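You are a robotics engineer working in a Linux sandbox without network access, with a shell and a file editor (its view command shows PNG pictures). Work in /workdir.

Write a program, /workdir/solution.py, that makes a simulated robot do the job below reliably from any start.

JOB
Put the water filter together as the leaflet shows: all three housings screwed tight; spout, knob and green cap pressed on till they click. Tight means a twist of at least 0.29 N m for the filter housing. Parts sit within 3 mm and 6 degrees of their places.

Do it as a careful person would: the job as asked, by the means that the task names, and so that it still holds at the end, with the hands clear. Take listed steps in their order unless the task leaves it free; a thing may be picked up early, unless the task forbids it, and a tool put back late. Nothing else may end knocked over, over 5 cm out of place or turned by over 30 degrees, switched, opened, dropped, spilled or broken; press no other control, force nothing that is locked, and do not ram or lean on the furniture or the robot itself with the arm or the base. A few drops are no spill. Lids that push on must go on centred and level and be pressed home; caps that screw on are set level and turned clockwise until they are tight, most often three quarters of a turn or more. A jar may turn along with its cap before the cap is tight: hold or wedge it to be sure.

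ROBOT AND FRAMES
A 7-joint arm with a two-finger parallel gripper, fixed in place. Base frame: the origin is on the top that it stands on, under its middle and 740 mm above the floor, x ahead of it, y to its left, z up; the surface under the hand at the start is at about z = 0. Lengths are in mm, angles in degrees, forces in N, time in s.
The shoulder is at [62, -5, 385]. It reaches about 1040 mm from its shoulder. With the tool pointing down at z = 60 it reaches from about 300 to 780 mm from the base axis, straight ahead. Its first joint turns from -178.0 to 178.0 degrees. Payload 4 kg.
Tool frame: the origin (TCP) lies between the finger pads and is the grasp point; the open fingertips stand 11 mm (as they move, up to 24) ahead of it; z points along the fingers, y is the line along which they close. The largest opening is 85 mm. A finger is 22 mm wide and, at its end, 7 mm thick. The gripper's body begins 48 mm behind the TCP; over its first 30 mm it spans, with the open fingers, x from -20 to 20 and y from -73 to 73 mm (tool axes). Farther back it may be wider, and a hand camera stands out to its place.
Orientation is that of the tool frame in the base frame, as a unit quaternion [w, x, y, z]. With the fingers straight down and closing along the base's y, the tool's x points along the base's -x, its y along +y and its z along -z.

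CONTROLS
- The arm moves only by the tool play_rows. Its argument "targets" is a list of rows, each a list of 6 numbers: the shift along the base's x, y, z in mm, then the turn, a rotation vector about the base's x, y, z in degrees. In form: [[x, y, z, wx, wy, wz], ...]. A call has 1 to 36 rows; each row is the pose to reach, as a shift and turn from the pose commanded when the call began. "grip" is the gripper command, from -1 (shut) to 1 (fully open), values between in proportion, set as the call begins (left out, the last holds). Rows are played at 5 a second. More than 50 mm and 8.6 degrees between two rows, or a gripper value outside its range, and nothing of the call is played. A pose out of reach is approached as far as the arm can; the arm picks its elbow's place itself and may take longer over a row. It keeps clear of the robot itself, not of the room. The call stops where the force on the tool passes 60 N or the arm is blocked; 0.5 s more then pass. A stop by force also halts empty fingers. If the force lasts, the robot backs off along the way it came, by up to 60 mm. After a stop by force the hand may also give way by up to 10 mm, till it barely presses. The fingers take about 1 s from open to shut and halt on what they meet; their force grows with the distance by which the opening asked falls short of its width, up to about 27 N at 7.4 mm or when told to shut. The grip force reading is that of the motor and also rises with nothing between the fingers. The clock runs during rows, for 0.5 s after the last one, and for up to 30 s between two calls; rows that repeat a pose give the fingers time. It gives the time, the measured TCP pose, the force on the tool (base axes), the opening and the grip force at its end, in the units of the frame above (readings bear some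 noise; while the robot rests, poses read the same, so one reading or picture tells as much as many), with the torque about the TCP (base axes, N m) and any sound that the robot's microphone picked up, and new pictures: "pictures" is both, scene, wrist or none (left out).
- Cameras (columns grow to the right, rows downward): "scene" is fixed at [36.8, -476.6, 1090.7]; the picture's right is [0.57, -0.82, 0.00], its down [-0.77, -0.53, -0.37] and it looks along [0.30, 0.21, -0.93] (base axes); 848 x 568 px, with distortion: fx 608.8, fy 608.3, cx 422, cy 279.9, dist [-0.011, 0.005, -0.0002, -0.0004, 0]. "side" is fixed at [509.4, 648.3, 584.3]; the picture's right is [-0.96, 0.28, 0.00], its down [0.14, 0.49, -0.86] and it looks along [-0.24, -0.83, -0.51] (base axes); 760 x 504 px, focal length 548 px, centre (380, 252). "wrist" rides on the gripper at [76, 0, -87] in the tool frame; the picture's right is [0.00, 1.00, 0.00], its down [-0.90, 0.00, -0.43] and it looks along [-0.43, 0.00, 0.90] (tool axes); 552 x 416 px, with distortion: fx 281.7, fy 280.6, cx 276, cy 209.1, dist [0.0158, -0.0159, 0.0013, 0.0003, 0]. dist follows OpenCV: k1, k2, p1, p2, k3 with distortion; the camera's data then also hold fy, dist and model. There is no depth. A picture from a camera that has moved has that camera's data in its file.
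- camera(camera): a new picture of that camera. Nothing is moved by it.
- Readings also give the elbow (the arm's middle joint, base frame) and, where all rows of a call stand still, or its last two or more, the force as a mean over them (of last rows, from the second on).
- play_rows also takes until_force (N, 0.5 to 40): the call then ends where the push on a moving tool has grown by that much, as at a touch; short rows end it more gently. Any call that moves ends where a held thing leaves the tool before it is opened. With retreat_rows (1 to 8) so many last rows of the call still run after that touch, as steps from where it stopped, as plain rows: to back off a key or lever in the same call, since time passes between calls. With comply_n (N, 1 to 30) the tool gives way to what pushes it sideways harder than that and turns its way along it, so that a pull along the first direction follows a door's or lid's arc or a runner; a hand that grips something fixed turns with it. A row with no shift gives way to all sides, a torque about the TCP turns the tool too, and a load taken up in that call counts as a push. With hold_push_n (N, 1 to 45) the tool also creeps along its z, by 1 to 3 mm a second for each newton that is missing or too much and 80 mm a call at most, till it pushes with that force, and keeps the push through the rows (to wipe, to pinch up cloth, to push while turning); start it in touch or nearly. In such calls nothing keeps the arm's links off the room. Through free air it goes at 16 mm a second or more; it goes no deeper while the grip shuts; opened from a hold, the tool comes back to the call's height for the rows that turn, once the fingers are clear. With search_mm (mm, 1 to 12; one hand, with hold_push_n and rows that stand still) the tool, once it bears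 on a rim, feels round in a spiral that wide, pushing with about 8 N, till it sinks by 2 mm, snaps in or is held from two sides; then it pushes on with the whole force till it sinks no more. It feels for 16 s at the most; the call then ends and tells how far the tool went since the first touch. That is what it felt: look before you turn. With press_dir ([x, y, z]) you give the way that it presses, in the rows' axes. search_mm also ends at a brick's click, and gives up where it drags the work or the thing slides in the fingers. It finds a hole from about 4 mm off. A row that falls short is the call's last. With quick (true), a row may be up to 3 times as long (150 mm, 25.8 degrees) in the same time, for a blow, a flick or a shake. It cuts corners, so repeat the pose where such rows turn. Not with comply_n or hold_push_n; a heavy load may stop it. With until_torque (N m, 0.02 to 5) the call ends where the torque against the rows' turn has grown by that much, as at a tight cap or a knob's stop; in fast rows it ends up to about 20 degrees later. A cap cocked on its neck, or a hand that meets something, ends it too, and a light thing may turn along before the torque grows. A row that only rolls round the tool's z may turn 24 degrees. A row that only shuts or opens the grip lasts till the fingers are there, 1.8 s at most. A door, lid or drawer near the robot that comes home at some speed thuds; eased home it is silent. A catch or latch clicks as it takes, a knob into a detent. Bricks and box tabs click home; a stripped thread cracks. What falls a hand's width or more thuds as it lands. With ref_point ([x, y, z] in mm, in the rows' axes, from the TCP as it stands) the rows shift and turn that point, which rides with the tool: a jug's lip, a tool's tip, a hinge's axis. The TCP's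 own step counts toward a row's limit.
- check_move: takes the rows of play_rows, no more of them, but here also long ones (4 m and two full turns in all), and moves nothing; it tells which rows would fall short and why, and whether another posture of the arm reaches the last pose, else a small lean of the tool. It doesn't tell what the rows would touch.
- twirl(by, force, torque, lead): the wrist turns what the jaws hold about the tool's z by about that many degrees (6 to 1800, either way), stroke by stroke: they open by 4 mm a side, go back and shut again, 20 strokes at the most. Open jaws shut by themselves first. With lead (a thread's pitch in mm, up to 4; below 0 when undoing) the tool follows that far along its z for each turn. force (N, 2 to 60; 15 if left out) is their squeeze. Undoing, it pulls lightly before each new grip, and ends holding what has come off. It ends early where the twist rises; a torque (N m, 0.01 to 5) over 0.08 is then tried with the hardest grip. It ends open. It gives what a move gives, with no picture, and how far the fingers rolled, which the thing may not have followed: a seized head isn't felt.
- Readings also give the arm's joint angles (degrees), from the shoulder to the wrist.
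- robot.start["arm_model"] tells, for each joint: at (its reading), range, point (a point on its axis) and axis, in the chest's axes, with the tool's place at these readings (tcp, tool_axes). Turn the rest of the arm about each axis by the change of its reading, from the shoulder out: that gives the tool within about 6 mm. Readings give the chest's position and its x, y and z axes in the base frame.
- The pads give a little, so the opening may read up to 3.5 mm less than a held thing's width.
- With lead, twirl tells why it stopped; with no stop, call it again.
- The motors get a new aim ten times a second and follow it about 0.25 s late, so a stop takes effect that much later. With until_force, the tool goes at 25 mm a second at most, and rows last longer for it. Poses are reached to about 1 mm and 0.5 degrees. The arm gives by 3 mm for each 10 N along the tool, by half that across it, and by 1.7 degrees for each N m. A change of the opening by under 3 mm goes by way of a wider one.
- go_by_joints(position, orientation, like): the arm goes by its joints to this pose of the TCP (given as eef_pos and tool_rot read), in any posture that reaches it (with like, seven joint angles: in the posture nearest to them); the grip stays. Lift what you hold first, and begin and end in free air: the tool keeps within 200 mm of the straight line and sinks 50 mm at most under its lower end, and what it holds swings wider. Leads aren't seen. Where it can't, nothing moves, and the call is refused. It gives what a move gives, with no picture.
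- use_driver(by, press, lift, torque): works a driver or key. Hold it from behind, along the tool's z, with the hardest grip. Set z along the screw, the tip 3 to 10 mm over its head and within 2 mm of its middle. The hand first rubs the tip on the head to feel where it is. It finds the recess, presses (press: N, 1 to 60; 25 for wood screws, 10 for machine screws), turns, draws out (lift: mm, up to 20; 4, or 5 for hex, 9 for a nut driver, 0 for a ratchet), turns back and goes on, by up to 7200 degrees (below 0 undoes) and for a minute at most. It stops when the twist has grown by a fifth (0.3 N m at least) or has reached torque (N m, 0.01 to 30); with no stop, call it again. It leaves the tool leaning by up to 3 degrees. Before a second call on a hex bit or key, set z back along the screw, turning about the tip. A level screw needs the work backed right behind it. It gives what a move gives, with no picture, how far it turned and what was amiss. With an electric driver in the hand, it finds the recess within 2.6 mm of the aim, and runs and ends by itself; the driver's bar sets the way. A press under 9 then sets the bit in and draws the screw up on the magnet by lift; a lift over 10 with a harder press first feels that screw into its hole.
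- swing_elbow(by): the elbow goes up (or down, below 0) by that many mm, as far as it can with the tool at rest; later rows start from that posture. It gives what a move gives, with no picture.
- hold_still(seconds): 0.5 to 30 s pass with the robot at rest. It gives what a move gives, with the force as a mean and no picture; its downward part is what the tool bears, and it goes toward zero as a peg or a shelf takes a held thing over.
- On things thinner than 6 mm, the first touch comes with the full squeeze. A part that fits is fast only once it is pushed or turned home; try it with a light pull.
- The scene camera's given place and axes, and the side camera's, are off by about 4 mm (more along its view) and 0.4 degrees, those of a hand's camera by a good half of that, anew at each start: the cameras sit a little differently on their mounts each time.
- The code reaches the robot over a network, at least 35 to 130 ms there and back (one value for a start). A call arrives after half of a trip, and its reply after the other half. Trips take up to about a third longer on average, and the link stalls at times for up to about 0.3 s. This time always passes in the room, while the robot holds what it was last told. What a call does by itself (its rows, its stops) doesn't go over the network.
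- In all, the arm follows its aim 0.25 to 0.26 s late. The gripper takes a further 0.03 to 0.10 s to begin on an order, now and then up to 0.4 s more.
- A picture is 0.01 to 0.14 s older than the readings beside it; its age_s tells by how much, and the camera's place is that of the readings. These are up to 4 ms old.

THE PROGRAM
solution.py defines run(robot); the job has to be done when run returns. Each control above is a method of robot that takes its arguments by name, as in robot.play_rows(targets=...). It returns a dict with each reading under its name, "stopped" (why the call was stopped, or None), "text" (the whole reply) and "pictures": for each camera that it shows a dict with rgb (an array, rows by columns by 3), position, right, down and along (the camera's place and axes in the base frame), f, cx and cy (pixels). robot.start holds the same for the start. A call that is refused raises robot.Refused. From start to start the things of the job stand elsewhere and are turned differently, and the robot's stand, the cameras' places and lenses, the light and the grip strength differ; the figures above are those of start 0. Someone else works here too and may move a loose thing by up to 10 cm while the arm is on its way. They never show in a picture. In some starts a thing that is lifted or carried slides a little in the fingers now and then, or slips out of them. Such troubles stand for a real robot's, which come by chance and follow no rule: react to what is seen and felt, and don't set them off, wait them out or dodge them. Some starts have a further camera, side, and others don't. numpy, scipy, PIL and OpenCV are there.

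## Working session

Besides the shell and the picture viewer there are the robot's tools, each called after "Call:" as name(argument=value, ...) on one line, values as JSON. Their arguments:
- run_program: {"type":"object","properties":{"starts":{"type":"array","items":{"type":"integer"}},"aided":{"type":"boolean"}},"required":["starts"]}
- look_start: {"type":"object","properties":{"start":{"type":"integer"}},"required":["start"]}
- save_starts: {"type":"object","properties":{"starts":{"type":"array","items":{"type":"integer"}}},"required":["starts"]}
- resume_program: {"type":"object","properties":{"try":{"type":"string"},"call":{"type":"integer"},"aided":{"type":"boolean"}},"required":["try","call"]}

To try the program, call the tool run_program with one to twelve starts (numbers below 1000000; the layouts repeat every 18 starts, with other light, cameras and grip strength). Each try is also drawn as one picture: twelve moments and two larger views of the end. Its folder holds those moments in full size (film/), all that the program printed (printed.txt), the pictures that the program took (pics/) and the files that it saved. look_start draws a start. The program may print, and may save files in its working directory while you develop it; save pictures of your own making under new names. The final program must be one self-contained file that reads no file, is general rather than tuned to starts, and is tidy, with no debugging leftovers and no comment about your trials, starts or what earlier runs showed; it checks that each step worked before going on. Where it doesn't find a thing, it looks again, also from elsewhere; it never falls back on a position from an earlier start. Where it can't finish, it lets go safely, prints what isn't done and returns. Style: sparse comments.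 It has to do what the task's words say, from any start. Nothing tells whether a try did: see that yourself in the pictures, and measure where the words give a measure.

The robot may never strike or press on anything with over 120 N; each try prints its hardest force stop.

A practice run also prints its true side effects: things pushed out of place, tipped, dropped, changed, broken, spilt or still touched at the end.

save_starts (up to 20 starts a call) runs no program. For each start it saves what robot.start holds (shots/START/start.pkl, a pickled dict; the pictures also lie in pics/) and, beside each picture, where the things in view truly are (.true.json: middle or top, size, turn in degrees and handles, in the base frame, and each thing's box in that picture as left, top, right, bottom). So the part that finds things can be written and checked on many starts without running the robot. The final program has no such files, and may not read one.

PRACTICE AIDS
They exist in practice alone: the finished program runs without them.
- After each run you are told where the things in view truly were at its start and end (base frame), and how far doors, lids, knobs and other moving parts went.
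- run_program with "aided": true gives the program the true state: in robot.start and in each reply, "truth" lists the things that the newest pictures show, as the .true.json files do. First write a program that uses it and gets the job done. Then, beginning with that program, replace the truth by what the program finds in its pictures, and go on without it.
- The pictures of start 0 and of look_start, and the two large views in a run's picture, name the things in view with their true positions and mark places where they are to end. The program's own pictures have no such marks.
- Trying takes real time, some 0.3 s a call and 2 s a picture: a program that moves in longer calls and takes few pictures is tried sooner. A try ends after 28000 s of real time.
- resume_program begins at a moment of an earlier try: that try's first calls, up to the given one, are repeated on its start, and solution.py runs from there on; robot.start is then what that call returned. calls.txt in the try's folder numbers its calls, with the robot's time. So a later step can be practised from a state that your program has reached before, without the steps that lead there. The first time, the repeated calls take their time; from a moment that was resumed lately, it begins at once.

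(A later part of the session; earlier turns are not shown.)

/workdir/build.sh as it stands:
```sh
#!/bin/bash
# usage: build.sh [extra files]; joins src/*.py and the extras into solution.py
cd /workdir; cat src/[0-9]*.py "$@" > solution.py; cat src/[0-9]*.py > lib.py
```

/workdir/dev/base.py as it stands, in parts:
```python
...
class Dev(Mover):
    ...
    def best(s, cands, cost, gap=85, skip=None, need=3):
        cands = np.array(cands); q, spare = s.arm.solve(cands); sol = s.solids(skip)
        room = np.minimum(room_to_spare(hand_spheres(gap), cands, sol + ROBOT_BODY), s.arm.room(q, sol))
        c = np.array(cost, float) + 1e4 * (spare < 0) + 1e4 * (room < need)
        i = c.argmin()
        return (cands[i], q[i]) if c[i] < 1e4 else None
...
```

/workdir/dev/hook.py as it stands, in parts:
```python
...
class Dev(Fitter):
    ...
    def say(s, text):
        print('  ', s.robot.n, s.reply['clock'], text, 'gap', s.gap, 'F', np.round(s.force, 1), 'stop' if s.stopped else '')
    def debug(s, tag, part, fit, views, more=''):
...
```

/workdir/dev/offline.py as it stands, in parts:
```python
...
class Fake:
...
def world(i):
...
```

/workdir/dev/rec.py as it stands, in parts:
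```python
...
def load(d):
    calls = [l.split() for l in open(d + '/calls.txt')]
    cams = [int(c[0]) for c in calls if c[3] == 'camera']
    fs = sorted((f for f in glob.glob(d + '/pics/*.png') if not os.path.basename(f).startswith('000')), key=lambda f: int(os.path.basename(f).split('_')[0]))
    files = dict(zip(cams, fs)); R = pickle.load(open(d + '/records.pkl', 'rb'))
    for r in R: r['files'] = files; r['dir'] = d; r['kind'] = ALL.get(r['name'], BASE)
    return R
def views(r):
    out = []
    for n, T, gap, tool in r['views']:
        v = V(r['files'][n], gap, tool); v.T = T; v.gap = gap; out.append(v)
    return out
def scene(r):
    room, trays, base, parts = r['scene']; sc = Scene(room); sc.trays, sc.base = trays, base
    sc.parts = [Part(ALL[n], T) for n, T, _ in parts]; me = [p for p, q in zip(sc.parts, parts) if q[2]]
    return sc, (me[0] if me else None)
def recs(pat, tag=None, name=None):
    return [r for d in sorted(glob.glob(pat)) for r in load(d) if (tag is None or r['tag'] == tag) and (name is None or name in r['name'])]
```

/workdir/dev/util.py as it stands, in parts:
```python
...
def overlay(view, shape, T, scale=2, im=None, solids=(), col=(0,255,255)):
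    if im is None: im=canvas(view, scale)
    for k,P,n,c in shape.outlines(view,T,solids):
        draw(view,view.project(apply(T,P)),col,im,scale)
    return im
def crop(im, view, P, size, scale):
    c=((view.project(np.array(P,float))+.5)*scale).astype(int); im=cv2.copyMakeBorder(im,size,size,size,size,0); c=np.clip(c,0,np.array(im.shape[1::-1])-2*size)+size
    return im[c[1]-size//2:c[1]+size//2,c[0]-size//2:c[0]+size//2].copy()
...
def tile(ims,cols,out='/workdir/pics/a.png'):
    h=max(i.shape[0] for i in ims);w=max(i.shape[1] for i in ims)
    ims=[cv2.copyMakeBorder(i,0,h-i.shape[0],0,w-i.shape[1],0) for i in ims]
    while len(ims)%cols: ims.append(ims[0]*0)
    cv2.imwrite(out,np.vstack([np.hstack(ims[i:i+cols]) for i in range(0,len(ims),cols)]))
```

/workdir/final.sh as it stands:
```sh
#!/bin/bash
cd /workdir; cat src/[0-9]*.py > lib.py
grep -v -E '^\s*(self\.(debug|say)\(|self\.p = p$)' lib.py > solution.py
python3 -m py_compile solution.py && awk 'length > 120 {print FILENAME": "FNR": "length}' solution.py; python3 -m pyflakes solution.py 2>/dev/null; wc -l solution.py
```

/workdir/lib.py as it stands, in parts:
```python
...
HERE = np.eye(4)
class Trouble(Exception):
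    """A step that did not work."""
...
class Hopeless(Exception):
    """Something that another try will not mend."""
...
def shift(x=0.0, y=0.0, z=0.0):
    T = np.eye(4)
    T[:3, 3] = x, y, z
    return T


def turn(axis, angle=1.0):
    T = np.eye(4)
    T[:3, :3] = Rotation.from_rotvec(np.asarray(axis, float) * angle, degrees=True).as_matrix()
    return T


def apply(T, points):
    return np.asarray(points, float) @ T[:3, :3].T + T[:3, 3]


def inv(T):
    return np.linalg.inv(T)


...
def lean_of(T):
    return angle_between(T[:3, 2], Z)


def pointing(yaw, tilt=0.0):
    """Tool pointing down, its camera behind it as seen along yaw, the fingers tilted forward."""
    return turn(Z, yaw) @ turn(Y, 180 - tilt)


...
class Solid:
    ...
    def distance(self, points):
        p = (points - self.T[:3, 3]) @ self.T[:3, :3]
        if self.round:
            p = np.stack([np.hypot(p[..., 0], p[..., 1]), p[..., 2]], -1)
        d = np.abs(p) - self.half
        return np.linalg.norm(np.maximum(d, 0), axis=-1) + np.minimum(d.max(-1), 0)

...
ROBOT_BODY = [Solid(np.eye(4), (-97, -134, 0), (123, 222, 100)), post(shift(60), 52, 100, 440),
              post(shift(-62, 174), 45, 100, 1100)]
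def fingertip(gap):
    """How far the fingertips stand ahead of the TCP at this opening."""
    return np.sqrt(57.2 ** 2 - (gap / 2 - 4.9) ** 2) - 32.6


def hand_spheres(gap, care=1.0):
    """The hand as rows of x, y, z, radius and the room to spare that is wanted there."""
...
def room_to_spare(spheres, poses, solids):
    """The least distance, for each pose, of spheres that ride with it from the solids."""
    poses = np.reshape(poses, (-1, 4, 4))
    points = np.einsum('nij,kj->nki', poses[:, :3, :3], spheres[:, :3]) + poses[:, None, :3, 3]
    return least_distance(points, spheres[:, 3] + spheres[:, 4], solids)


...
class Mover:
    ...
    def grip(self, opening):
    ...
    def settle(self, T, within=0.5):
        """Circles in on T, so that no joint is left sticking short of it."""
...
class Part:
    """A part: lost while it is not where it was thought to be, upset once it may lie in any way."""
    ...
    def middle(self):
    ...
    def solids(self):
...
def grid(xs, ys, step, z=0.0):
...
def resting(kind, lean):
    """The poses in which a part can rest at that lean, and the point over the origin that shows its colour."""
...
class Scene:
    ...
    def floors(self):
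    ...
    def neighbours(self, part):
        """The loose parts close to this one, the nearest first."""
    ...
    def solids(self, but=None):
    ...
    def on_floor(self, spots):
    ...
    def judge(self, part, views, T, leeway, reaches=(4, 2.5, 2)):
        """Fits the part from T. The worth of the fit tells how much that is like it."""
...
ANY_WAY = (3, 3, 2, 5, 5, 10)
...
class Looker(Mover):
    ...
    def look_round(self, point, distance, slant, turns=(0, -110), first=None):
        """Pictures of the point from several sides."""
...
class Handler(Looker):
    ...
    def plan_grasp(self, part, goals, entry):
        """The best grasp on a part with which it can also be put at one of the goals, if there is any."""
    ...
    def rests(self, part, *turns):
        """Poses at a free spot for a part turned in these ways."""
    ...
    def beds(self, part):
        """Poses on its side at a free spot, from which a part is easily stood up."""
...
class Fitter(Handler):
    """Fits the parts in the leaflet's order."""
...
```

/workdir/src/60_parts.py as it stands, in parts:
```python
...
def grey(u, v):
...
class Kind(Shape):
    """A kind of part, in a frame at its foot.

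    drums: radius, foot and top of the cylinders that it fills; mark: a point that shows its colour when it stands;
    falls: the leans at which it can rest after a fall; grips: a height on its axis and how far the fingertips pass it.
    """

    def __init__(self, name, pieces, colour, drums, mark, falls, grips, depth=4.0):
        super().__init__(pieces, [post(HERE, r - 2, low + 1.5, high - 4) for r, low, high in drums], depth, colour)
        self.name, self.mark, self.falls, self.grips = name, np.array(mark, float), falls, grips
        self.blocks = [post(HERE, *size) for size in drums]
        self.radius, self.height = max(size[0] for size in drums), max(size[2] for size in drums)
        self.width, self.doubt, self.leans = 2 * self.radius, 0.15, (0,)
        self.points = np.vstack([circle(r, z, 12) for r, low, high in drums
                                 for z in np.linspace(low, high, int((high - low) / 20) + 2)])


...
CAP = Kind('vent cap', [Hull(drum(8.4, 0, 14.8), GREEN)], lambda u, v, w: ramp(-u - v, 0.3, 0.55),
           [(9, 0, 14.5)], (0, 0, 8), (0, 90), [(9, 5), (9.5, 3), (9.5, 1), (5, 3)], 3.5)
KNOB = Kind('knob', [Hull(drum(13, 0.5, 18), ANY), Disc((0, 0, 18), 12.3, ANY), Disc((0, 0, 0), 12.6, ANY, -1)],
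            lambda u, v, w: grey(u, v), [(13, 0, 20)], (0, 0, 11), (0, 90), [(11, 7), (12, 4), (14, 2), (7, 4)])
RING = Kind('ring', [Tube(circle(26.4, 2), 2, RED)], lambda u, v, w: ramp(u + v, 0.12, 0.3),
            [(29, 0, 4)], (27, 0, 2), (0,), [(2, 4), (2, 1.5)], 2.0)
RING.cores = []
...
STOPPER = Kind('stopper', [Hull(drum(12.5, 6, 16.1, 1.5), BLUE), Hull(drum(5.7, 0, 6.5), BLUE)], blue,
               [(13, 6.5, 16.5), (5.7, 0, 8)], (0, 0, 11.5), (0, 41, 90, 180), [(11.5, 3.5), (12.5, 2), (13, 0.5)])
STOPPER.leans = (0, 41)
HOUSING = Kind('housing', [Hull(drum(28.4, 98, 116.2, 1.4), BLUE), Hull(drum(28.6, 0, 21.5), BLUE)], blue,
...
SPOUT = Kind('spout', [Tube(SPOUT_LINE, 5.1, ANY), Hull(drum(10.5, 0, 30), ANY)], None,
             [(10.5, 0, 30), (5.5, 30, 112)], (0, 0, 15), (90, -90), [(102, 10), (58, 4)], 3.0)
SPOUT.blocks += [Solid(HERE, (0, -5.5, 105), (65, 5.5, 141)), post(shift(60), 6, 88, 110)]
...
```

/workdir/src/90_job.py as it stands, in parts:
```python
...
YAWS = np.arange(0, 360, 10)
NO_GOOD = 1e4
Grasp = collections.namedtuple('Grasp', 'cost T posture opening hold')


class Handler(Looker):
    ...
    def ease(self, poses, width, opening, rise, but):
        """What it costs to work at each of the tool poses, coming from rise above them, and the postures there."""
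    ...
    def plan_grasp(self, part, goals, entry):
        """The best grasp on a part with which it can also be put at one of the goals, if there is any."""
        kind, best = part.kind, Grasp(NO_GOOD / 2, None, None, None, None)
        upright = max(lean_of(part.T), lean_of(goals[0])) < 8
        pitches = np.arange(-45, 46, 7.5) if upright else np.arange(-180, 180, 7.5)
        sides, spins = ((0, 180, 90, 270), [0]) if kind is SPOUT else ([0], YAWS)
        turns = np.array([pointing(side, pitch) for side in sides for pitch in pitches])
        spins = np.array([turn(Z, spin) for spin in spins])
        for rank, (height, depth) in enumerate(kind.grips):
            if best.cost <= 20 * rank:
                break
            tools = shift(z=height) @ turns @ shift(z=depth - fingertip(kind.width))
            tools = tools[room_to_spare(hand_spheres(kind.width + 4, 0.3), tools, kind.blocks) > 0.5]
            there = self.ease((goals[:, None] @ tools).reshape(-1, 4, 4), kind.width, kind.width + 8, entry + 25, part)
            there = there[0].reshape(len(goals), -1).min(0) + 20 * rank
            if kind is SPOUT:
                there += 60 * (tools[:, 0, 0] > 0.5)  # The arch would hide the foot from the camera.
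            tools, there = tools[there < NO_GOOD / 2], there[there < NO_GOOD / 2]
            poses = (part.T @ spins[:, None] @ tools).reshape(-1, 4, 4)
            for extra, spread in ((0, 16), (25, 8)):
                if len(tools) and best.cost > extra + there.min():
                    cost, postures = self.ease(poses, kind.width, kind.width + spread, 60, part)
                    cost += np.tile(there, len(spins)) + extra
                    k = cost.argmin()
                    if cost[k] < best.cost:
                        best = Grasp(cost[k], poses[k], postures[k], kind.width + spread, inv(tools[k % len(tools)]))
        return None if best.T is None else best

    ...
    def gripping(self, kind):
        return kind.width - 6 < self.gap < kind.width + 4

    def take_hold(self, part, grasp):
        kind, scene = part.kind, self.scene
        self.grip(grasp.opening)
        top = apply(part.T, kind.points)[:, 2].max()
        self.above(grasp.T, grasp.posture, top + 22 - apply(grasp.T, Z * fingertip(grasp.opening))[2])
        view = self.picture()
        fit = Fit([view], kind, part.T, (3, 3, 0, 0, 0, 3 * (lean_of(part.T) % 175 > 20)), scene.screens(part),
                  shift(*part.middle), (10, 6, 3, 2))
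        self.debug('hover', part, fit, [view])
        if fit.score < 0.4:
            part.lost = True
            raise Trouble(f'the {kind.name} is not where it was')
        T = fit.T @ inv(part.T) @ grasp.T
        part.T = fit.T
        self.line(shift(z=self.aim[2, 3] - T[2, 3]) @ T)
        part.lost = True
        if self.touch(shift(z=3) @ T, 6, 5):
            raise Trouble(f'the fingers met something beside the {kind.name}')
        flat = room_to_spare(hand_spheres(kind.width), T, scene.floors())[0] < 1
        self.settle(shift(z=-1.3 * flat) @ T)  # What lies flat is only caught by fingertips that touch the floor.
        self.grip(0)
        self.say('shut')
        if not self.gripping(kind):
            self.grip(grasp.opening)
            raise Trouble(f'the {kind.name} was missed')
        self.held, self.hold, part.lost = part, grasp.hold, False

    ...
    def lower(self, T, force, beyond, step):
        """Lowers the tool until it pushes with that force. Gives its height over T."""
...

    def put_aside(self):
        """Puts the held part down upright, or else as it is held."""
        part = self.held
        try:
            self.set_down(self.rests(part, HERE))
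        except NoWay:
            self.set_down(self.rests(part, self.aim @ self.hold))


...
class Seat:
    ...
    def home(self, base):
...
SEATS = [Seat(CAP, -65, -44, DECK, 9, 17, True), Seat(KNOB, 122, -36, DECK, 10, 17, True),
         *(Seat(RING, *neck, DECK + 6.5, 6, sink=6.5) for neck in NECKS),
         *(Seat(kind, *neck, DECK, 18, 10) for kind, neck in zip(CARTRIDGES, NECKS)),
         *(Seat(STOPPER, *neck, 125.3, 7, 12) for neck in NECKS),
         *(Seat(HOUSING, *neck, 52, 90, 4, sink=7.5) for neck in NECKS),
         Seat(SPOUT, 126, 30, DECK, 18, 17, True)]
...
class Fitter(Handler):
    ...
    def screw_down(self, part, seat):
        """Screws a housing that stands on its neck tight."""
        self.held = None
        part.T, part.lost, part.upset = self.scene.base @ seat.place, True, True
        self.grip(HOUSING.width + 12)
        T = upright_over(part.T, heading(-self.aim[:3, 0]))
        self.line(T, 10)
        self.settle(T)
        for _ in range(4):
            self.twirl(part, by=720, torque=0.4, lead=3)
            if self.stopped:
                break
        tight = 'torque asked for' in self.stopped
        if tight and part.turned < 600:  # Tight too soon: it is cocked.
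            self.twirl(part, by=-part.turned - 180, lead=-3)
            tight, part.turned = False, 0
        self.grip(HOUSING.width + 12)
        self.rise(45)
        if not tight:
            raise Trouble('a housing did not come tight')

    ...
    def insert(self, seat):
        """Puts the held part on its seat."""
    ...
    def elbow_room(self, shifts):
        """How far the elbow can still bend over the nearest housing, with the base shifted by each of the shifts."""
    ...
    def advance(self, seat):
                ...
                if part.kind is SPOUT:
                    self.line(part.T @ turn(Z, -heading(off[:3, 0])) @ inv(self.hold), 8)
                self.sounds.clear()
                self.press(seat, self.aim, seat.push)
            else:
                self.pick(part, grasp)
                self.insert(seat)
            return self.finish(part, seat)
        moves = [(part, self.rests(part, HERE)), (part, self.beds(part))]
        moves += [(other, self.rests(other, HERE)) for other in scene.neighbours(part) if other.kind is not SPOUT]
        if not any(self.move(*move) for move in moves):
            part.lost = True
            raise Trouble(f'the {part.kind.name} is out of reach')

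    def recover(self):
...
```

```bash
cd /workdir && sed -n 1,75p runs/027_start1822/log.txt | grep -v -E "base base|again" | cut -c1-170 | sed 's/  */ /g' | head -60
```

```text
survey 41.5 mount [-1.4 -1.5 5.6] [0.16 0.09 0.13] bias [ 0.4 -0.1 0. ] missing []
VENT CAP 21 41.5
 hover vent cap [24] score 0.96 seen 1.0 p [-0.3 0.5 0. 0. 0. 0. ] lean 0 err [-0.1 0.9 0.2] true tilt 0
 29 71.3 shut gap 17.4 F [ 0.2 0.1 -0.2] 
 DROP 31 [152. 78. 260.] lean 7
 ~ 32 play_rows None thud
VENT CAP 35 82.9
 inspect vent cap [57, 59, 62, 65] score 0.91 seen 4.0 p [-0.3 0.2 0.3 -2.5 1.8 -0.8] lean 93 worth 0.87 err [-0.2 0.4 0.4] true tilt 86
 65 155.4 hole 0.27 0.40 gap 84.6 F [-0.9 0.1 0.3] 
VENT CAP 65 155.4
 65 155.4 MOVE vent cap from lean 87 to 90 cost 119 gap 84.6 F [-0.9 0.1 0.3] 
 hover vent cap [68] score 0.95 seen 1.0 p [ 0.1 -0.2 0. 0. 0. -0.3] lean 87 err [0. 0.4 0.4] true tilt 86
VENT CAP 71 169.4
 inspect vent cap [82, 84, 87, 90] score 0.84 seen 4.0 p [ -0.9 1.5 1. -5.1 1.3 -12.9] lean 95 worth 0.81 err [-0.5 0.5 1. ] true tilt 86
 90 220.7 hole 0.07 0.34 gap 85.3 F [-0.1 -0.1 0.3] 
VENT CAP 90 220.7
 90 220.7 MOVE vent cap from lean 85 to 90 cost 146 gap 85.3 F [-0.1 -0.1 0.3] 
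 hover vent cap [93] score 0.91 seen 1.0 p [ 0.1 0.5 0. 0. 0. -0. ] lean 85 err [-0.3 1.3 1. ] true tilt 86
VENT CAP 96 231.0
 inspect vent cap [107, 109, 112, 115] score 0.51 seen 4.0 p [ 0.6 0.5 -0.6 2.4 2.5 8. ] lean 93 worth 0.49 err [-0.8 0.5 -0.6] true tilt 86
 115 278.2 hole 0.17 0.17 gap 85.1 F [0.2 0.3 0. ] 
VENT CAP 115 278.2
 115 278.2 MOVE vent cap from lean 93 to 90 cost 91 gap 85.1 F [0.2 0.3 0. ] 
 hover vent cap [118] score 0.43 seen 1.0 p [-0.9 1.2 0. 0. 0. 0.1] lean 93 err [-1.7 1.7 -0.6] true tilt 86
 122 294.5 shut gap 14.5 F [ 0.2 0. -0.1] 
 held vent cap [125] score 0.22 seen 0.5 p [-0.5 -0. -0. 0. 0. 0. ] lean 90 same 0.20 err [-0. 2.8 -1. ] true tilt 89
 126 304.1 lowered 3: [ 0.2 -0.5 -1.2] gap 14.5 F [0.3 0.4 0. ] stop
 inspect vent cap [130, 132, 137, 140] score 0.92 seen 4.0 p [ 1.5 0.3 0.6 -0.4 -0.8 0.5] lean 89 worth 0.88 err [-0.4 0.4 0.6] true tilt 90
 140 330.5 hole 0.22 0.42 gap 25.7 F [ 0.2 0.1 -0.3] 
VENT CAP 140 330.5
 140 330.5 MOVE vent cap from lean 91 to 90 cost 23 gap 25.7 F [ 0.2 0.1 -0.3] 
 hover vent cap [143] score 0.01 seen 1.0 p [-0.4 -0.4 0. 0. 0. 0. ] lean 91 err [ 45.5 -38. 0.6] true tilt 90
VENT CAP 144 336.4
 inspect vent cap [155, 157, 160, 162] score 0.97 seen 4.0 p [ 1.1 0.7 0.4 -0.5 0.1 -4.4] lean 89 worth 0.93 err [ 0.2 -0.3 0.4] true tilt 90
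 162 382.8 hole 0.12 0.75 gap 85.0 F [-0.7 0. -0.2] 
VENT CAP 162 382.8
 162 382.8 MOVE carbon cartridge from lean 0 to 0 cost 5 gap 85.0 F [-0.7 0. -0.2] 
 hover carbon cartridge [166] score 0.89 seen 1.0 p [-1.1 -0.2 0. 0. 0. 0. ] lean 0 err [-0.9 -0.2 0. ] true tilt 0
 170 396.5 shut gap 35.5 F [ 0.1 -0.1 0.1] 
 held carbon cartridge [173] score 0.93 seen 0.9 p [ 6.8 -0.4 -7.3 -0.3 -6. 0. ] lean 0 same 0.93 err [-0.6 -0. -0.2] true tilt 0
 174 404.6 lowered 3: [-0.1 0.1 0.5] gap 35.5 F [-0.1 0.8 0. ] stop
 inspect carbon cartridge [178, 180, 183, 185] score 0.97 seen 4.0 p [ 1.1 0.1 0.7 -0.2 -0.2 1.2] lean 0 worth 0.92 err [-0.1 0.2 1.2] true tilt 0
VENT CAP 185 431.7
 185 431.7 MOVE carbon cartridge from lean 0 to 0 cost 5 gap 42.6 F [-0.4 -0.5 0.5] 
 hover carbon cartridge [188] score 0.96 seen 1.0 p [0.3 0.1 0. 0. 0. 0. ] lean 0 err [0.2 0.3 1.2] true tilt 0
 192 445.7 shut gap 35.5 F [ 0.1 0. -0.1] 
 held carbon cartridge [195] score 0.94 seen 0.9 p [-1. -0.4 0.6 -0.1 -6.4 0. ] lean 0 same 0.89 err [-0.6 0.8 1.1] true tilt 0
 196 453.9 lowered 3: [ 0.1 -0.7 1.6] gap 35.5 F [-0.8 0.1 0.2] stop
 inspect carbon cartridge [201, 203, 206, 208] score 0.98 seen 4.0 p [-1. 0.3 -0.2 0.1 -0. -5.5] lean 0 worth 0.92 err [0.2 0.4 1.4] true tilt 0
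VENT CAP 208 474.4
 208 474.4 MOVE carbon cartridge from lean 0 to 0 cost 6 gap 42.9 F [-0.2 -0.4 -0.1] 
 hover carbon cartridge [211] score 0.94 seen 1.0 p [ 0. -0.5 0. 0. 0. 0. ] lean 0 err [ 0.2 -0. 1.4] true tilt 0
 216 491.9 shut gap 35.1 F [-0.1 -0.1 -0. ] 
 held carbon cartridge [219] score 0.97 seen 0.8 p [ 0.3 -0.4 -0.1 -0.1 2.7 0. ] lean 1 same 0.96 err [ 0.2 -0.1 1.9] true tilt 0
 220 500.4 lowered 3: [-0.4 -0.4 1. ] gap 35.1 F [ 0.5 0.3 -0.3] stop
 inspect carbon cartridge [225, 227, 229, 232] score 0.97 seen 4.0 p [ 0.2 0.2 0.1 -0.2 -0.1 -0.2] lean 0 worth 0.92 err [-0.2 0.7 1.1] true tilt 0
VENT CAP 232 527.7
 232 527.7 MOVE carbon cartridge from lean 0 to 0 cost 6 gap 43.3 F [ 0. 0.6 -0.3] 
 hover carbon cartridge [236] score 0.95 seen 1.0 p [-0.1 0. 0. 0. 0. 0. ] lean 0 err [-0.3 0.8 1.1] true tilt 0
 240 544.9 shut gap 35.6 F [-0.2 0.1 0.4] 
```

```bash
cd /workdir && cat > dev/tmp.py <<'E'
from dev.rec import *
from dev.util import *
from dev.offline import Fake
R=recs('runs/027_start1822','inspect','vent')
ims=[]
for r in (R[0],R[3],R[4]):
    for v in views(r)[:3]:
        ims.append(crop(overlay(v,CAP,r['T'],scale=2),v,r['T'][:3,3],420,2))
R2=recs('runs/027_start1832','inspect','housing')
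r=[r for r in R2 if r['truth'] and r['truth']['tilt']==98][0]
for v in views(r)[:3]:
    ims.append(cv2.resize(overlay(v,HOUSING,r['T'],scale=1),(420,316)))
tile(ims,6)
r=R[4]; m=Fitter(Fake(1822%18)); sc,me=scene(r); m.scene=sc; me.T=r['T']
print(np.round(me.T,2))
for name,goals in (('rests',m.rests(me,HERE)),('beds',m.beds(me))):
    g=m.plan_grasp(me,goals,15); print(name,len(goals),g and g.cost)
print(sorted(round(float(s.distance(me.middle)),1) for s in sc.solids(me))[:5])
E
python3 -m dev.tmp
```

```text
[[  1.     0.    -0.08 385.72]
 [ -0.08   0.01  -1.   -56.09]
 [ -0.     1.     0.01   9.33]
 [  0.     0.     0.     1.  ]]
rests 36 None
beds 4 None
[17.6, 32.8, 62.3, 66.2, 71.2]
```

View /workdir/pics/a.png

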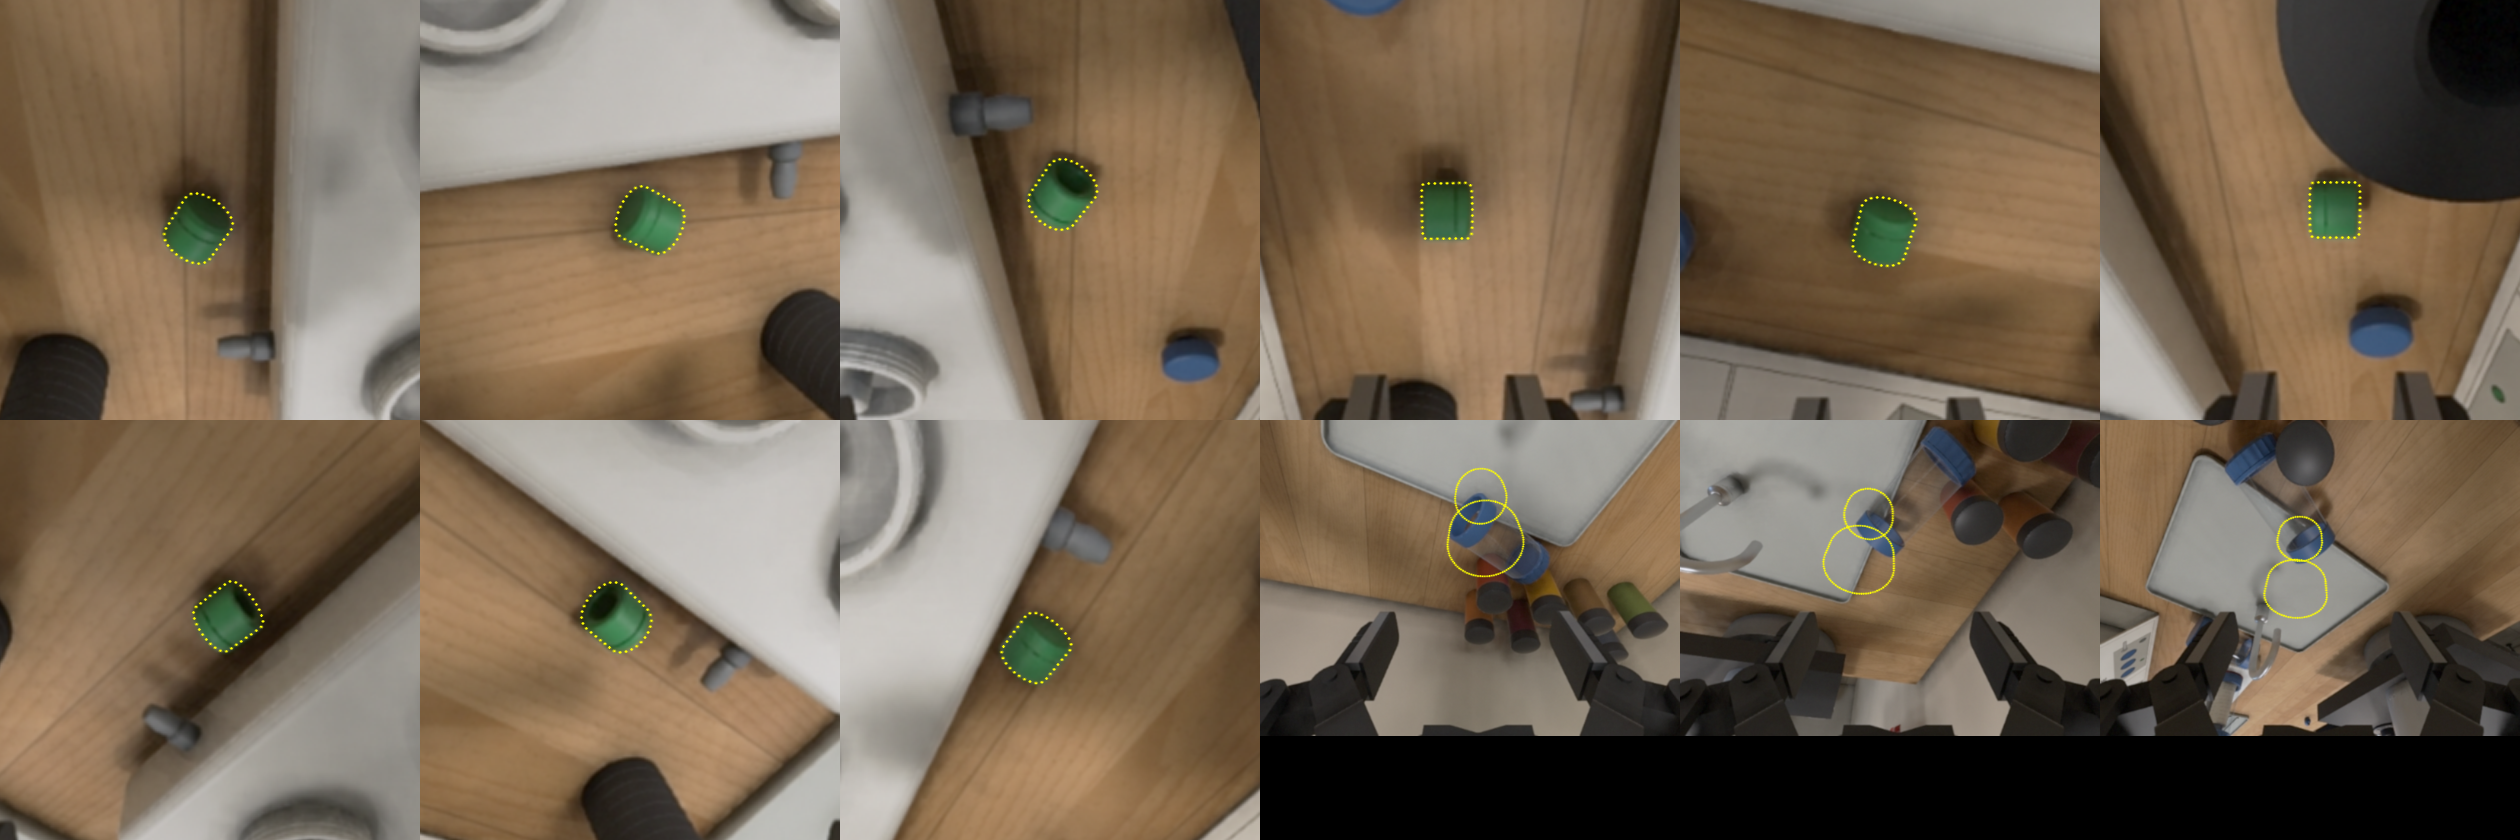

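```bash
cd /workdir && python3 - <<'E'
from dev.ed import sub
sub('src/60_parts.py', "[(102, 10), (58, 4)], 3.0)", "[(102, 10), (78, 3), (58, 4), (44, 4)], 3.0)")
E
./final.sh; cat > dev/fall.py <<'E'
"""how often a part that has fallen near its place can be got back, with perfect execution"""
from dev.offline import *
import multiprocessing as mp, collections, os
def one(i):
    m = world(i); sc = m.scene; rng = np.random.default_rng(i); out = []; done = set()
    if m.elbow_room([np.zeros(3)])[0] < 1.3: pass
    for seat in SEATS:
        goals = seat.goals(sc.base)
        loose = [p for p in sc.parts if p.kind is seat.kind and not p.seat]
        if not loose: continue
        part = loose[0]; kind = part.kind; home = part.T
        name = kind.name.split()[-1]
        for n in range({'cap': 3, 'knob': 3, 'spout': 5}.get(name, 1)):
            for _ in range(100):
                lean = rng.choice([l for l in kind.falls if l] or [0])
                poses, mark = resting(kind, lean); P = poses[rng.integers(len(poses))] if kind is not RING else poses[1]
                spot = sc.on_floor((home[:3, 3] + rng.normal(0, 45, 3))[None])[0]
                T = shift(*spot) @ P
                pts = apply(T, kind.points)
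                if all(s.distance(pts).min() > 0 for s in sc.solids(part) + ROBOT_BODY) and spot[2] < 20: break
            saved = [(p, p.T) for p in sc.parts]; part.T = T; part.upset = True; steps = ''; T0 = T
            for step in range(6):
                if lean_of(part.T) < 50 and m.plan_grasp(part, goals, seat.entry): steps += '.'; break
                def move(p, g):
                    gr = m.plan_grasp(p, g, 15)
                    if not gr: return False
                    c = m.ease(shift(z=12) @ g @ inv(gr.hold), p.kind.width, p.kind.width + 8, 26, p)[0]
                    p.T = g[c.argmin()]; move.last = 'n' if p is not part else 'U' if lean_of(p.T) < 5 else 'b'
                    return True
                m.move = move
                try: m.rearrange(part); steps += move.last
                except Trouble: steps += 'X'; break
            out.append((i, name, int(lean), steps, T0, [(p.kind.name, t, p.seat is not None, p is part) for p, t in saved]))
            for p, t in saved: p.T = t
        part.T, part.seat, part.upset = seat.home(sc.base), seat, False
    return out
if __name__ == '__main__':
    with mp.Pool(2) as pool: R = sum(pool.map(one, range(18), 1), [])
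    pickle.dump(R, open('/tmp/fall.pkl', 'wb'))
    for name in sorted({r[1] for r in R}):
        print(name, dict(collections.Counter('%d:%s' % r[2:4] for r in R if r[1] == name).most_common()))
E
python3 - <<'E'
import sys; sys.path.insert(0,'/workdir')
from dev.ed import sub
sub('src/90_job.py', """        moves = [(part, self.rests(part, HERE)), (part, self.beds(part))]
        moves += [(other, self.rests(other, HERE)) for other in scene.neighbours(part) if other.kind is not SPOUT]
        if not any(self.move(*move) for move in moves):
            part.lost = True
            raise Trouble(f'the {part.kind.name} is out of reach')
""", """        self.rearrange(part)
""")
sub('src/90_job.py', """    def put_aside(self):""", """    def rearrange(self, part):
        \"\"\"Stands a part up, or lays it where that is easier, or clears the room around it.\"\"\"
        moves = [(part, self.rests(part, HERE)), (part, self.beds(part))]
        moves += [(other, self.rests(other, HERE)) for other in self.scene.neighbours(part) if other.kind is not SPOUT]
        if not any(self.move(*move) for move in moves):
            part.lost = True
            raise Trouble(f'the {part.kind.name} is out of reach')

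    def put_aside(self):""")
E
./final.sh; export OMP_NUM_THREADS=1 OPENBLAS_NUM_THREADS=1; time python3 -m dev.fall
```

```text
1742 solution.py
1746 solution.py
Still running in the background as job /tmp/bash_jobs.1000/15f4839aa148 (pid 7942).
```

```bash
cat /tmp/bash_jobs.1000/15f4839aa148/stdout /tmp/bash_jobs.1000/15f4839aa148/stderr
```

```text
1742 solution.py
1746 solution.py
cap {'90:bU.': 34, '90:U.': 13, '90:X': 2, '90:bnnnnn': 2, '90:bbbbbb': 1, '90:nnnnnn': 1, '90:nX': 1}
cartridge {'90:U.': 31, '90:bU.': 20, '90:X': 2, '90:nX': 1}
housing {'180:bU.': 32, '90:bU.': 11, '90:U.': 11}
knob {'90:bU.': 29, '90:U.': 20, '90:nX': 2, '90:nnnnnn': 2, '90:nbU.': 1}
ring {'0:.': 24, '0:nnnnnn': 10, '0:nX': 8, '0:X': 5, '0:UUUUUU': 3, '0:nnX': 2, '0:n.': 1, '0:nnnnX': 1}
spout {'-90:U.': 40, '90:U.': 28, '-90:bU.': 11, '90:bU.': 10, '-90:X': 1}
stopper {'41:.': 15, '180:X': 14, '90:bU.': 8, '90:U.': 7, '180:nnnnnn': 6, '180:nX': 2, '180:nnX': 1, '90:X': 1}

real	13m1.672s
user	23m50.498s
sys	1m31.137s
```

```bash
cd /workdir && cat > dev/why.py <<'E'
from dev.offline import *
from dev.rec import ALL
def setup(r):
    i, name, lean, steps, T0, parts = r
    m = world(i); sc = m.scene; sc.parts = []
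    for n, T, seated, me in parts:
        p = Part(ALL[n], T0 if me else T); p.seat = SEATS[0] if seated else None; sc.parts.append(p)
        if me: part = p
    part.upset = True
    return m, part, SEATS[sum(s for _, _, s, _ in parts)]
def pickable(m, part):
    kind = part.kind; out = []
    pitches = np.arange(-180, 180, 7.5)
    sides, spins = ((0, 180, 90, 270), [0]) if kind is SPOUT else ([0], YAWS)
    turns = np.array([pointing(s, p) for s in sides for p in pitches]); spins = np.array([turn(Z, s) for s in spins])
    for h, d in kind.grips:
        tools = shift(z=h) @ turns @ shift(z=d - fingertip(kind.width))
        tools = tools[room_to_spare(hand_spheres(kind.width + 4, 0.3), tools, kind.blocks) > 0.5]
        poses = (part.T @ spins[:, None] @ tools).reshape(-1, 4, 4)
        out.append(int((m.ease(poses, kind.width, kind.width + 8, 60, part)[0] < 5000).sum()))
    return out
if __name__ == '__main__':
    R = pickle.load(open('/tmp/fall.pkl', 'rb'))
    for r in R:
        if r[1] in sys.argv[1:] and not r[3].endswith('.') and r[2] != 180:
            m, part, seat = setup(r); sc = m.scene
            near = sorted((round(float(s.distance(part.middle))), tuple(np.round(s.half * 2).astype(int).tolist())) for s in sc.solids(part) + ROBOT_BODY)[:2]
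            print(r[0], r[1], r[3], 'room', np.round(apply(inv(sc.room), part.middle)), 'r', round(np.linalg.norm((part.middle - m.arm.foot)[:2])), near, pickable(m, part))
E
python3 -m dev.why ring cap knob cartridge spout stopper
```

```text
0 cap X room [ -64. -779.    9.] r 641 [(14, (8, 252, 13)), (16, (8, 312, 13))] [0, 0, 0, 0]
0 knob nX room [ 189. -870.   13.] r 804 [(17, (48, 91)), (34, (196, 60, 91))] [0, 0, 0, 0]
0 knob nX room [ 194. -881.   13.] r 816 [(11, (48, 91)), (25, (196, 60, 91))] [0, 0, 0, 0]
0 ring X room [-57.  61.   6.] r 230 [(5, (8, 252, 13)), (39, (220, 356, 100))] [0, 0]
0 ring nnnnnn room [ 51. -22.   6.] r 243 [(36, (26, 10)), (37, (5, 226, 12))] [0, 0]
0 ring nX room [   2. -180.    2.] r 164 [(41, (310, 130, 40)), (54, (8, 312, 13))] [0, 0]
1 cap bbbbbb room [ 343. -652.    9.] r 679 [(104, (200, 432, 6)), (111, (100, 432, 200))] [17, 25, 28, 25]
1 cap bnnnnn room [ 347. -647.    9.] r 678 [(99, (200, 432, 6)), (104, (100, 432, 200))] [21, 29, 32, 28]
1 cap bnnnnn room [ 322. -654.    9.] r 665 [(96, (8, 252, 13)), (106, (200, 432, 6))] [12, 16, 19, 16]
1 ring nnX room [-112.   73.    2.] r 272 [(43, (26, 10)), (46, (220, 356, 100))] [0, 0]
1 ring nnnnnn room [  6. -23.   6.] r 239 [(4, (5, 226, 12)), (15, (5, 226, 12))] [0, 0]
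1 ring nX room [   7. -155.    2.] r 171 [(29, (8, 312, 13)), (42, (5, 226, 12))] [0, 0]
2 knob nnnnnn room [  53. -651.   17.] r 263 [(33, (21, 30)), (38, (11, 22))] [0, 0, 0, 0]
2 ring nX room [24. 47.  6.] r 571 [(9, (5, 226, 12)), (33, (5, 226, 12))] [0, 0]
4 ring nnnnnn room [  8. -14.   6.] r 246 [(2, (5, 226, 12)), (6, (58, 4))] [0, 0]
6 ring nnnnnn room [ 22. -24.   6.] r 599 [(7, (5, 226, 12)), (31, (5, 226, 12))] [0, 0]
6 spout X room [ 100. -652.   15.] r 265 [(0, (11, 22)), (77, (8, 312, 13))] [0, 0, 0, 0]
7 ring nnnnnn room [ 20. -81.   6.] r 191 [(6, (5, 226, 12)), (30, (5, 226, 12))] [0, 0]
8 ring UUUUUU room [ 8. -5.  6.] r 292 [(1, (5, 226, 12)), (18, (5, 226, 12))] [0, 8]
8 ring X room [-120.   27.    2.] r 274 [(50, (220, 356, 100)), (68, (8, 252, 13))] [0, 0]
9 ring UUUUUU room [-110.   54.    2.] r 353 [(58, (8, 252, 13)), (86, (8, 312, 13))] [0, 31]
9 ring nnnnnn room [20. -8.  6.] r 338 [(6, (5, 226, 12)), (30, (5, 226, 12))] [0, 0]
9 ring X room [-55. -66.   6.] r 251 [(3, (8, 252, 13)), (40, (5, 226, 12))] [0, 0]
10 cap nnnnnn room [ -62. -709.    9.] r 523 [(12, (8, 252, 13)), (79, (8, 312, 13))] [0, 0, 0, 0]
10 ring nX room [-57. -33.   6.] r 191 [(5, (8, 252, 13)), (39, (220, 356, 100))] [0, 0]
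10 ring nX room [ -19. -141.    2.] r 150 [(15, (8, 312, 13)), (29, (5, 226, 12))] [0, 0]
11 ring nnnnnn room [-57.  43.   6.] r 214 [(5, (8, 252, 13)), (39, (220, 356, 100))] [0, 0]
11 ring nnX room [-9. 43.  6.] r 241 [(1, (5, 226, 12)), (18, (5, 226, 12))] [0, 0]
11 ring nX room [-66. -54.   6.] r 130 [(15, (8, 252, 13)), (30, (220, 356, 100))] [0, 0]
12 cap nX room [  99. -563.   13.] r 449 [(12, (8, 312, 13)), (50, (21, 30))] [0, 0, 0, 0]
12 ring nX room [-55. -25.   6.] r 200 [(4, (8, 252, 13)), (41, (5, 226, 12))] [0, 0]
13 cap X room [  58. -526.    9.] r 247 [(16, (8, 312, 13)), (16, (310, 130, 40))] [2, 2, 3, 0]
14 knob nnnnnn room [ 150. -749.   17.] r 314 [(67, (58, 119)), (74, (58, 119))] [0, 0, 0, 0]
14 ring nnnnX room [21. 28.  6.] r 745 [(7, (5, 226, 12)), (9, (58, 4))] [0, 0]
14 ring nX room [-82.  40.   2.] r 739 [(31, (8, 252, 13)), (68, (5, 226, 12))] [0, 0]
14 cartridge X room [ 210. -413.   18.] r 464 [(24, (310, 130, 40)), (43, (18, 14))] [0, 0, 0, 0, 0]
14 cartridge X room [403. -13.  18.] r 884 [(75, (122, 4000, 2000)), (103, (100, 432, 200))] [0, 0, 0, 0, 0]
15 ring X room [-130.  114.    2.] r 810 [(78, (8, 252, 13)), (78, (8, 312, 13))] [0, 0]
15 ring X room [-86.  68.   2.] r 767 [(35, (8, 252, 13)), (61, (8, 312, 13))] [0, 0]
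15 cartridge nX room [176.  82.  22.] r 847 [(37, (8, 312, 13)), (53, (275, 227, 55))] [0, 0, 0, 0, 0]
15 stopper X room [92. 70. 17.] r 806 [(48, (8, 312, 13)), (65, (275, 227, 55))] [0, 0, 0]
16 ring nnnnnn room [-47.  70.   6.] r 734 [(-3, (8, 252, 13)), (32, (5, 226, 12))] [0, 0]
17 ring nnnnnn room [ -9. -29.   6.] r 238 [(0, (5, 226, 12)), (6, (58, 4))] [0, 0]
17 ring UUUUUU room [104. -78.   6.] r 270 [(40, (8, 312, 13)), (65, (35, 92))] [0, 14]
17 ring nnnnnn room [-56.  19.   6.] r 270 [(5, (8, 252, 13)), (42, (5, 226, 12))] [0, 0]
```

```bash
cd /workdir && for d in runs/027_start1831 runs/027_start1832 runs/027_start1822 runs/027_start1824; do echo $d; awk '/^RING/{p=1} /^SEDIMENT/{p=0} p' $d/log.txt | grep -E "shut|Trying|DROP|inspect|hover" | sed 's/  */ /g; s/score.*lean/L/; s/\[[0-9, ]*\]//' | cut -c1-100; done
```

```text
runs/027_start1831
 hover ring  L 0 err [0.2 0.3 0. ] true tilt 0
 177 405.7 shut gap 57.2 F [ 0.1 -0. 0.2] 
 DROP 180 [-184. 2. 119.] lean 0
Trying again, as test drop.
 inspect ring  L 0 worth 0.88 err [ 0.1 -0.4 0.9] true tilt 0
 hover ring  L 0 err [ 0.5 -0.6 0. ] true tilt 0
 212 498.7 shut gap 57.4 F [ 0. -0.1 0.3] 
 hover ring  L 0 err [ 0.8 -0.2 0. ] true tilt 0
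 232 533.9 shut gap 57.3 F [0. 0. 0.2] 
 hover ring  L 0 err [-0.3 -1. 0.9] true tilt 0
Trying again, as a part slipped out of the fingers.
 inspect ring  L 0 worth 0.89 err [1. 0. 0.9] true tilt 0
 hover ring  L 0 err [ 0.8 -0.2 0.9] true tilt 0
 282 653.9 shut gap 57.0 F [-1.5 0.8 4. ] 
Trying again, as a part slipped out of the fingers.
 inspect ring  L 0 worth 0.85 err [ 0.8 -0. 1. ] true tilt 0
 hover ring  L 0 err [ 0.7 -0.2 1. ] true tilt 0
 314 748.8 shut gap 54.2 F [-0.6 -0.7 4.9] 
Trying again, as a part slipped out of the fingers.
 inspect ring  L 0 worth 0.86 err [ 0.1 -0. 0.7] true tilt 0
 hover ring  L 0 err [0.1 0.1 0.7] true tilt 0
Trying again, as a part slipped out of the fingers.
 inspect ring  L 0 worth 0.93 err [ 0.4 -0.1 1. ] true tilt 0
 hover ring  L 0 err [ 0.1 -0.2 1. ] true tilt 0
 372 917.5 shut gap 57.0 F [ 0.6 -1.1 3.5] 
runs/027_start1832
 hover ring  L 0 err [ 0.8 -0.2 0. ] true tilt 0
 153 369.6 shut gap 57.3 F [-0.1 0. 0.1] 
 DROP 155 [188. -3. 105.] lean 0
Trying again, as test drop.
 inspect ring  L 0 worth 0.93 err [ 0.2 -0. 1.1] true tilt 0
 hover ring  L 0 err [ 0.5 -0.1 0. ] true tilt 0
 184 452.9 shut gap 57.4 F [0.1 0. 0.3] 
 hover ring  L 0 err [0.2 0.4 1.1] true tilt 0
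 203 486.2 shut gap 0.2 F [-1.9 -0.4 5.7] 
Trying again, as the ring was missed.
 inspect ring  L 0 worth 0.93 err [0.3 0.4 1. ] true tilt 0
 hover ring  L 0 err [0.1 0.8 1. ] true tilt 0
 231 560.0 shut gap 0.0 F [-1.4 -0.8 5.4] 
Trying again, as the ring was missed.
 inspect ring  L 0 worth 0.92 err [0.5 0.2 1.1] true tilt 0
 hover ring  L 0 err [0.5 0.3 1.1] true tilt 0
Trying again, as a part slipped out of the fingers.
 inspect ring  L 1 worth 0.90 err [-0.1 -0.6 0.8] true tilt 0
 hover ring  L 1 err [-0. -0.5 0.8] true tilt 0
 289 705.0 shut gap 56.9 F [ 0.2 -0.2 0. ] 
 hover ring  L 0 err [0.7 0.3 0. ] true tilt 0
 309 739.4 shut gap 58.3 F [0. 0.2 0.2] 
runs/027_start1822
 hover ring  L 0 err [-0.7 -0.2 0. ] true tilt 0
 361 813.0 shut gap 57.1 F [-0.2 -0.1 0.3] 
 DROP 363 [-227. 34. 89.] lean 0
Trying again, as test drop.
 inspect ring  L 9 worth 0.88 err [-0.1 0.1 1.7] true tilt 9
 hover ring  L 0 err [-0.6 -0.3 0. ] true tilt 0
 400 902.7 shut gap 56.9 F [0.1 0.2 0.3] 
 hover ring  L 9 err [-0. -0.2 1.7] true tilt 9
 417 934.4 shut gap 57.9 F [-0.1 -0. -0. ] 
 hover ring  L 0 err [-0.3 -0.1 0. ] true tilt 0
 436 971.1 shut gap 57.6 F [-0.9 0.2 0.4] 
runs/027_start1824
 hover ring  L 0 err [-0. 0.3 0. ] true tilt 0
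 181 463.8 shut gap 56.4 F [ 0.3 -0. 0.1] 
 DROP 183 [105. -11. 155.] lean 6
Trying again, as test drop.
 inspect ring  L 1 worth 0.01 err [-51. 10.8 -7.5] true tilt 24
 inspect ring  L 22 worth 0.85 err [-0.8 0.7 -0.5] true tilt 24
 hover ring  L 22 err [-0.3 0.9 -0.5] true tilt 24
 228 604.6 shut gap 57.4 F [-0. -0.2 -0. ] 
 hover ring  L 0 err [-0.2 0.3 0. ] true tilt 0
 248 642.1 shut gap 57.0 F [-0.1 -0. 0.6] 
 hover ring  L 0 err [-0.4 -0.7 0. ] true tilt 0
 269 682.7 shut gap 57.1 F [ 0. -0. 0.1] 
```

```bash
cd /workdir && python3 - <<'E'
from dev.ed import sub, cut
P='src/60_parts.py'
sub(P, """    falls: the leans at which it can rest after a fall; grips: a height on its axis and how far the fingertips pass it.
""", """    falls: the leans at which it can rest after a fall; grips: a height on its axis, how far the fingertips pass it
    and, for a grip with the corner of the pads, how far that point is from their middle.
""")
sub(P, "[(9, 5), (9.5, 3), (9.5, 1), (5, 3)], 3.5)", "[(9, 5), (9.5, 3), (9.5, 1), (5, 3), (8, 4, 6)], 3.5)")
sub(P, """            lambda u, v, w: grey(u, v), [(13, 0, 20)], (0, 0, 11), (0, 90), [(11, 7), (12, 4), (14, 2), (7, 4)])""",
"""            lambda u, v, w: grey(u, v), [(13, 0, 20)], (0, 0, 11), (0, 90),
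            [(11, 7), (12, 4), (14, 2), (7, 4), (10, 4, 6)])""")
sub(P, "[(2, 4), (2, 1.5)], 2.0)", "[(2, 4), (2, 1.5), (2, 1.5, 8.5)], 2.0)")
sub(P, """(0, 41, 90, 180), [(11.5, 3.5), (12.5, 2), (13, 0.5)])""", """(0, 41, 90, 180),
               [(11.5, 3.5), (12.5, 2), (13, 0.5), (11, 3.5, 7)])""")
J='src/90_job.py'
sub(J, """        for rank, (height, depth) in enumerate(kind.grips):
            if best.cost <= 20 * rank:
                break
            tools = shift(z=height) @ turns @ shift(z=depth - fingertip(kind.width))
""", """        for rank, (height, depth, *across) in enumerate(kind.grips):
            if best.cost <= 20 * rank:
                break
            tools = np.concatenate([shift(z=height) @ turns @ shift(x, 0, depth - fingertip(kind.width))
                                    for x in np.outer(across, [1, -1]).ravel().tolist() or [0]])
""")
sub(J, """        flat = room_to_spare(hand_spheres(kind.width), T, scene.floors())[0] < 1
        self.settle(shift(z=-1.3 * flat) @ T)  # What lies flat is only caught by fingertips that touch the floor.
        self.grip(0)
        self.say('shut')
""", """        self.settle(T)
        flat = kind is RING and room_to_spare(hand_spheres(kind.width), T, scene.floors())[0] < 2.5
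        if flat:  # Only fingertips that touch the floor catch it, and a hard squeeze would pop it out.
            self.grip(kind.width + 5)
            self.lower(T, 3, 5, 0.6)
        self.grip(flat * (kind.width - SQ))
        self.say('shut')
""")
sub(J, """        return kind.width - 6 < self.gap < kind.width + 4
""", """        return max(kind.width - 6, self.opening + 1) < self.gap < kind.width + 4
""")
sub(J, "NO_GOOD = 1e4\n", "NO_GOOD = 1e4\nSQ = 4.5\n")
E
cat > dev/flat.py <<'E'

class Test(Dev):
    """moves a ring about on the floor"""
    def advance(s, seat):
        global SQ
        sc = s.scene; part = sc.parts[0]
        s.n = getattr(s, 'n', 0) + 1
        if s.n > 26: raise Hopeless('test over')
        if part.lost: s.n -= .5; return s.look_for(part)
        SQ = (4.5, 58, 3)[int(s.n) % 3]
        spots = sc.on_floor(apply(sc.room, grid((-120, 230), (-500, 100), 15).reshape(-1, 3)))
        least = np.min([solid.distance(spots + 6 * Z) for solid in sc.solids(part) + ROBOT_BODY], 0)
        r = np.linalg.norm((spots - s.arm.foot)[:, :2], axis=1)
        RING.grips = [(2, 4), (2, 1.5), (2, 1.5, 8.5)]
        spots = spots[(least > 45) & (spots[:, 2] < 20) & (r < 330) & (r > 170)]
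        spot = spots[s.dice.integers(len(spots))]
        print('TRY sq', SQ, 'r', round(np.linalg.norm((part.middle - s.arm.foot)[:2])), 'z', round(part.middle[2], 1))
        goals = np.array([shift(*spot) @ turn(Z, yaw) for yaw in YAWS])
        g = s.plan_grasp(part, goals, 15)
        if g: print('   tilt', round(180 - lean_of(g.T)), 'across', np.round(apply(g.hold, 2 * Z), 1))
        if not s.move(part, goals): print('   no way')
    def inspect(s, part, perches=()):
        views = s.look_round(part.middle, 180, 0.75, (0, -90))
        fit = s.scene.judge(part, views, part.T, ANY_WAY, (10, 6, 3, 2))
        if fit.worth < .6: return super().inspect(part, perches)
        part.T, part.lost = fit.T, False; s.debug('inspect', part, fit, views); return True
    def look_for(s, part):
        s.grip(85)
        if not s.inspect(part): super().look_for(part)
E
./build.sh dev/hook.py dev/flat.py
```

```text
(no output)
```

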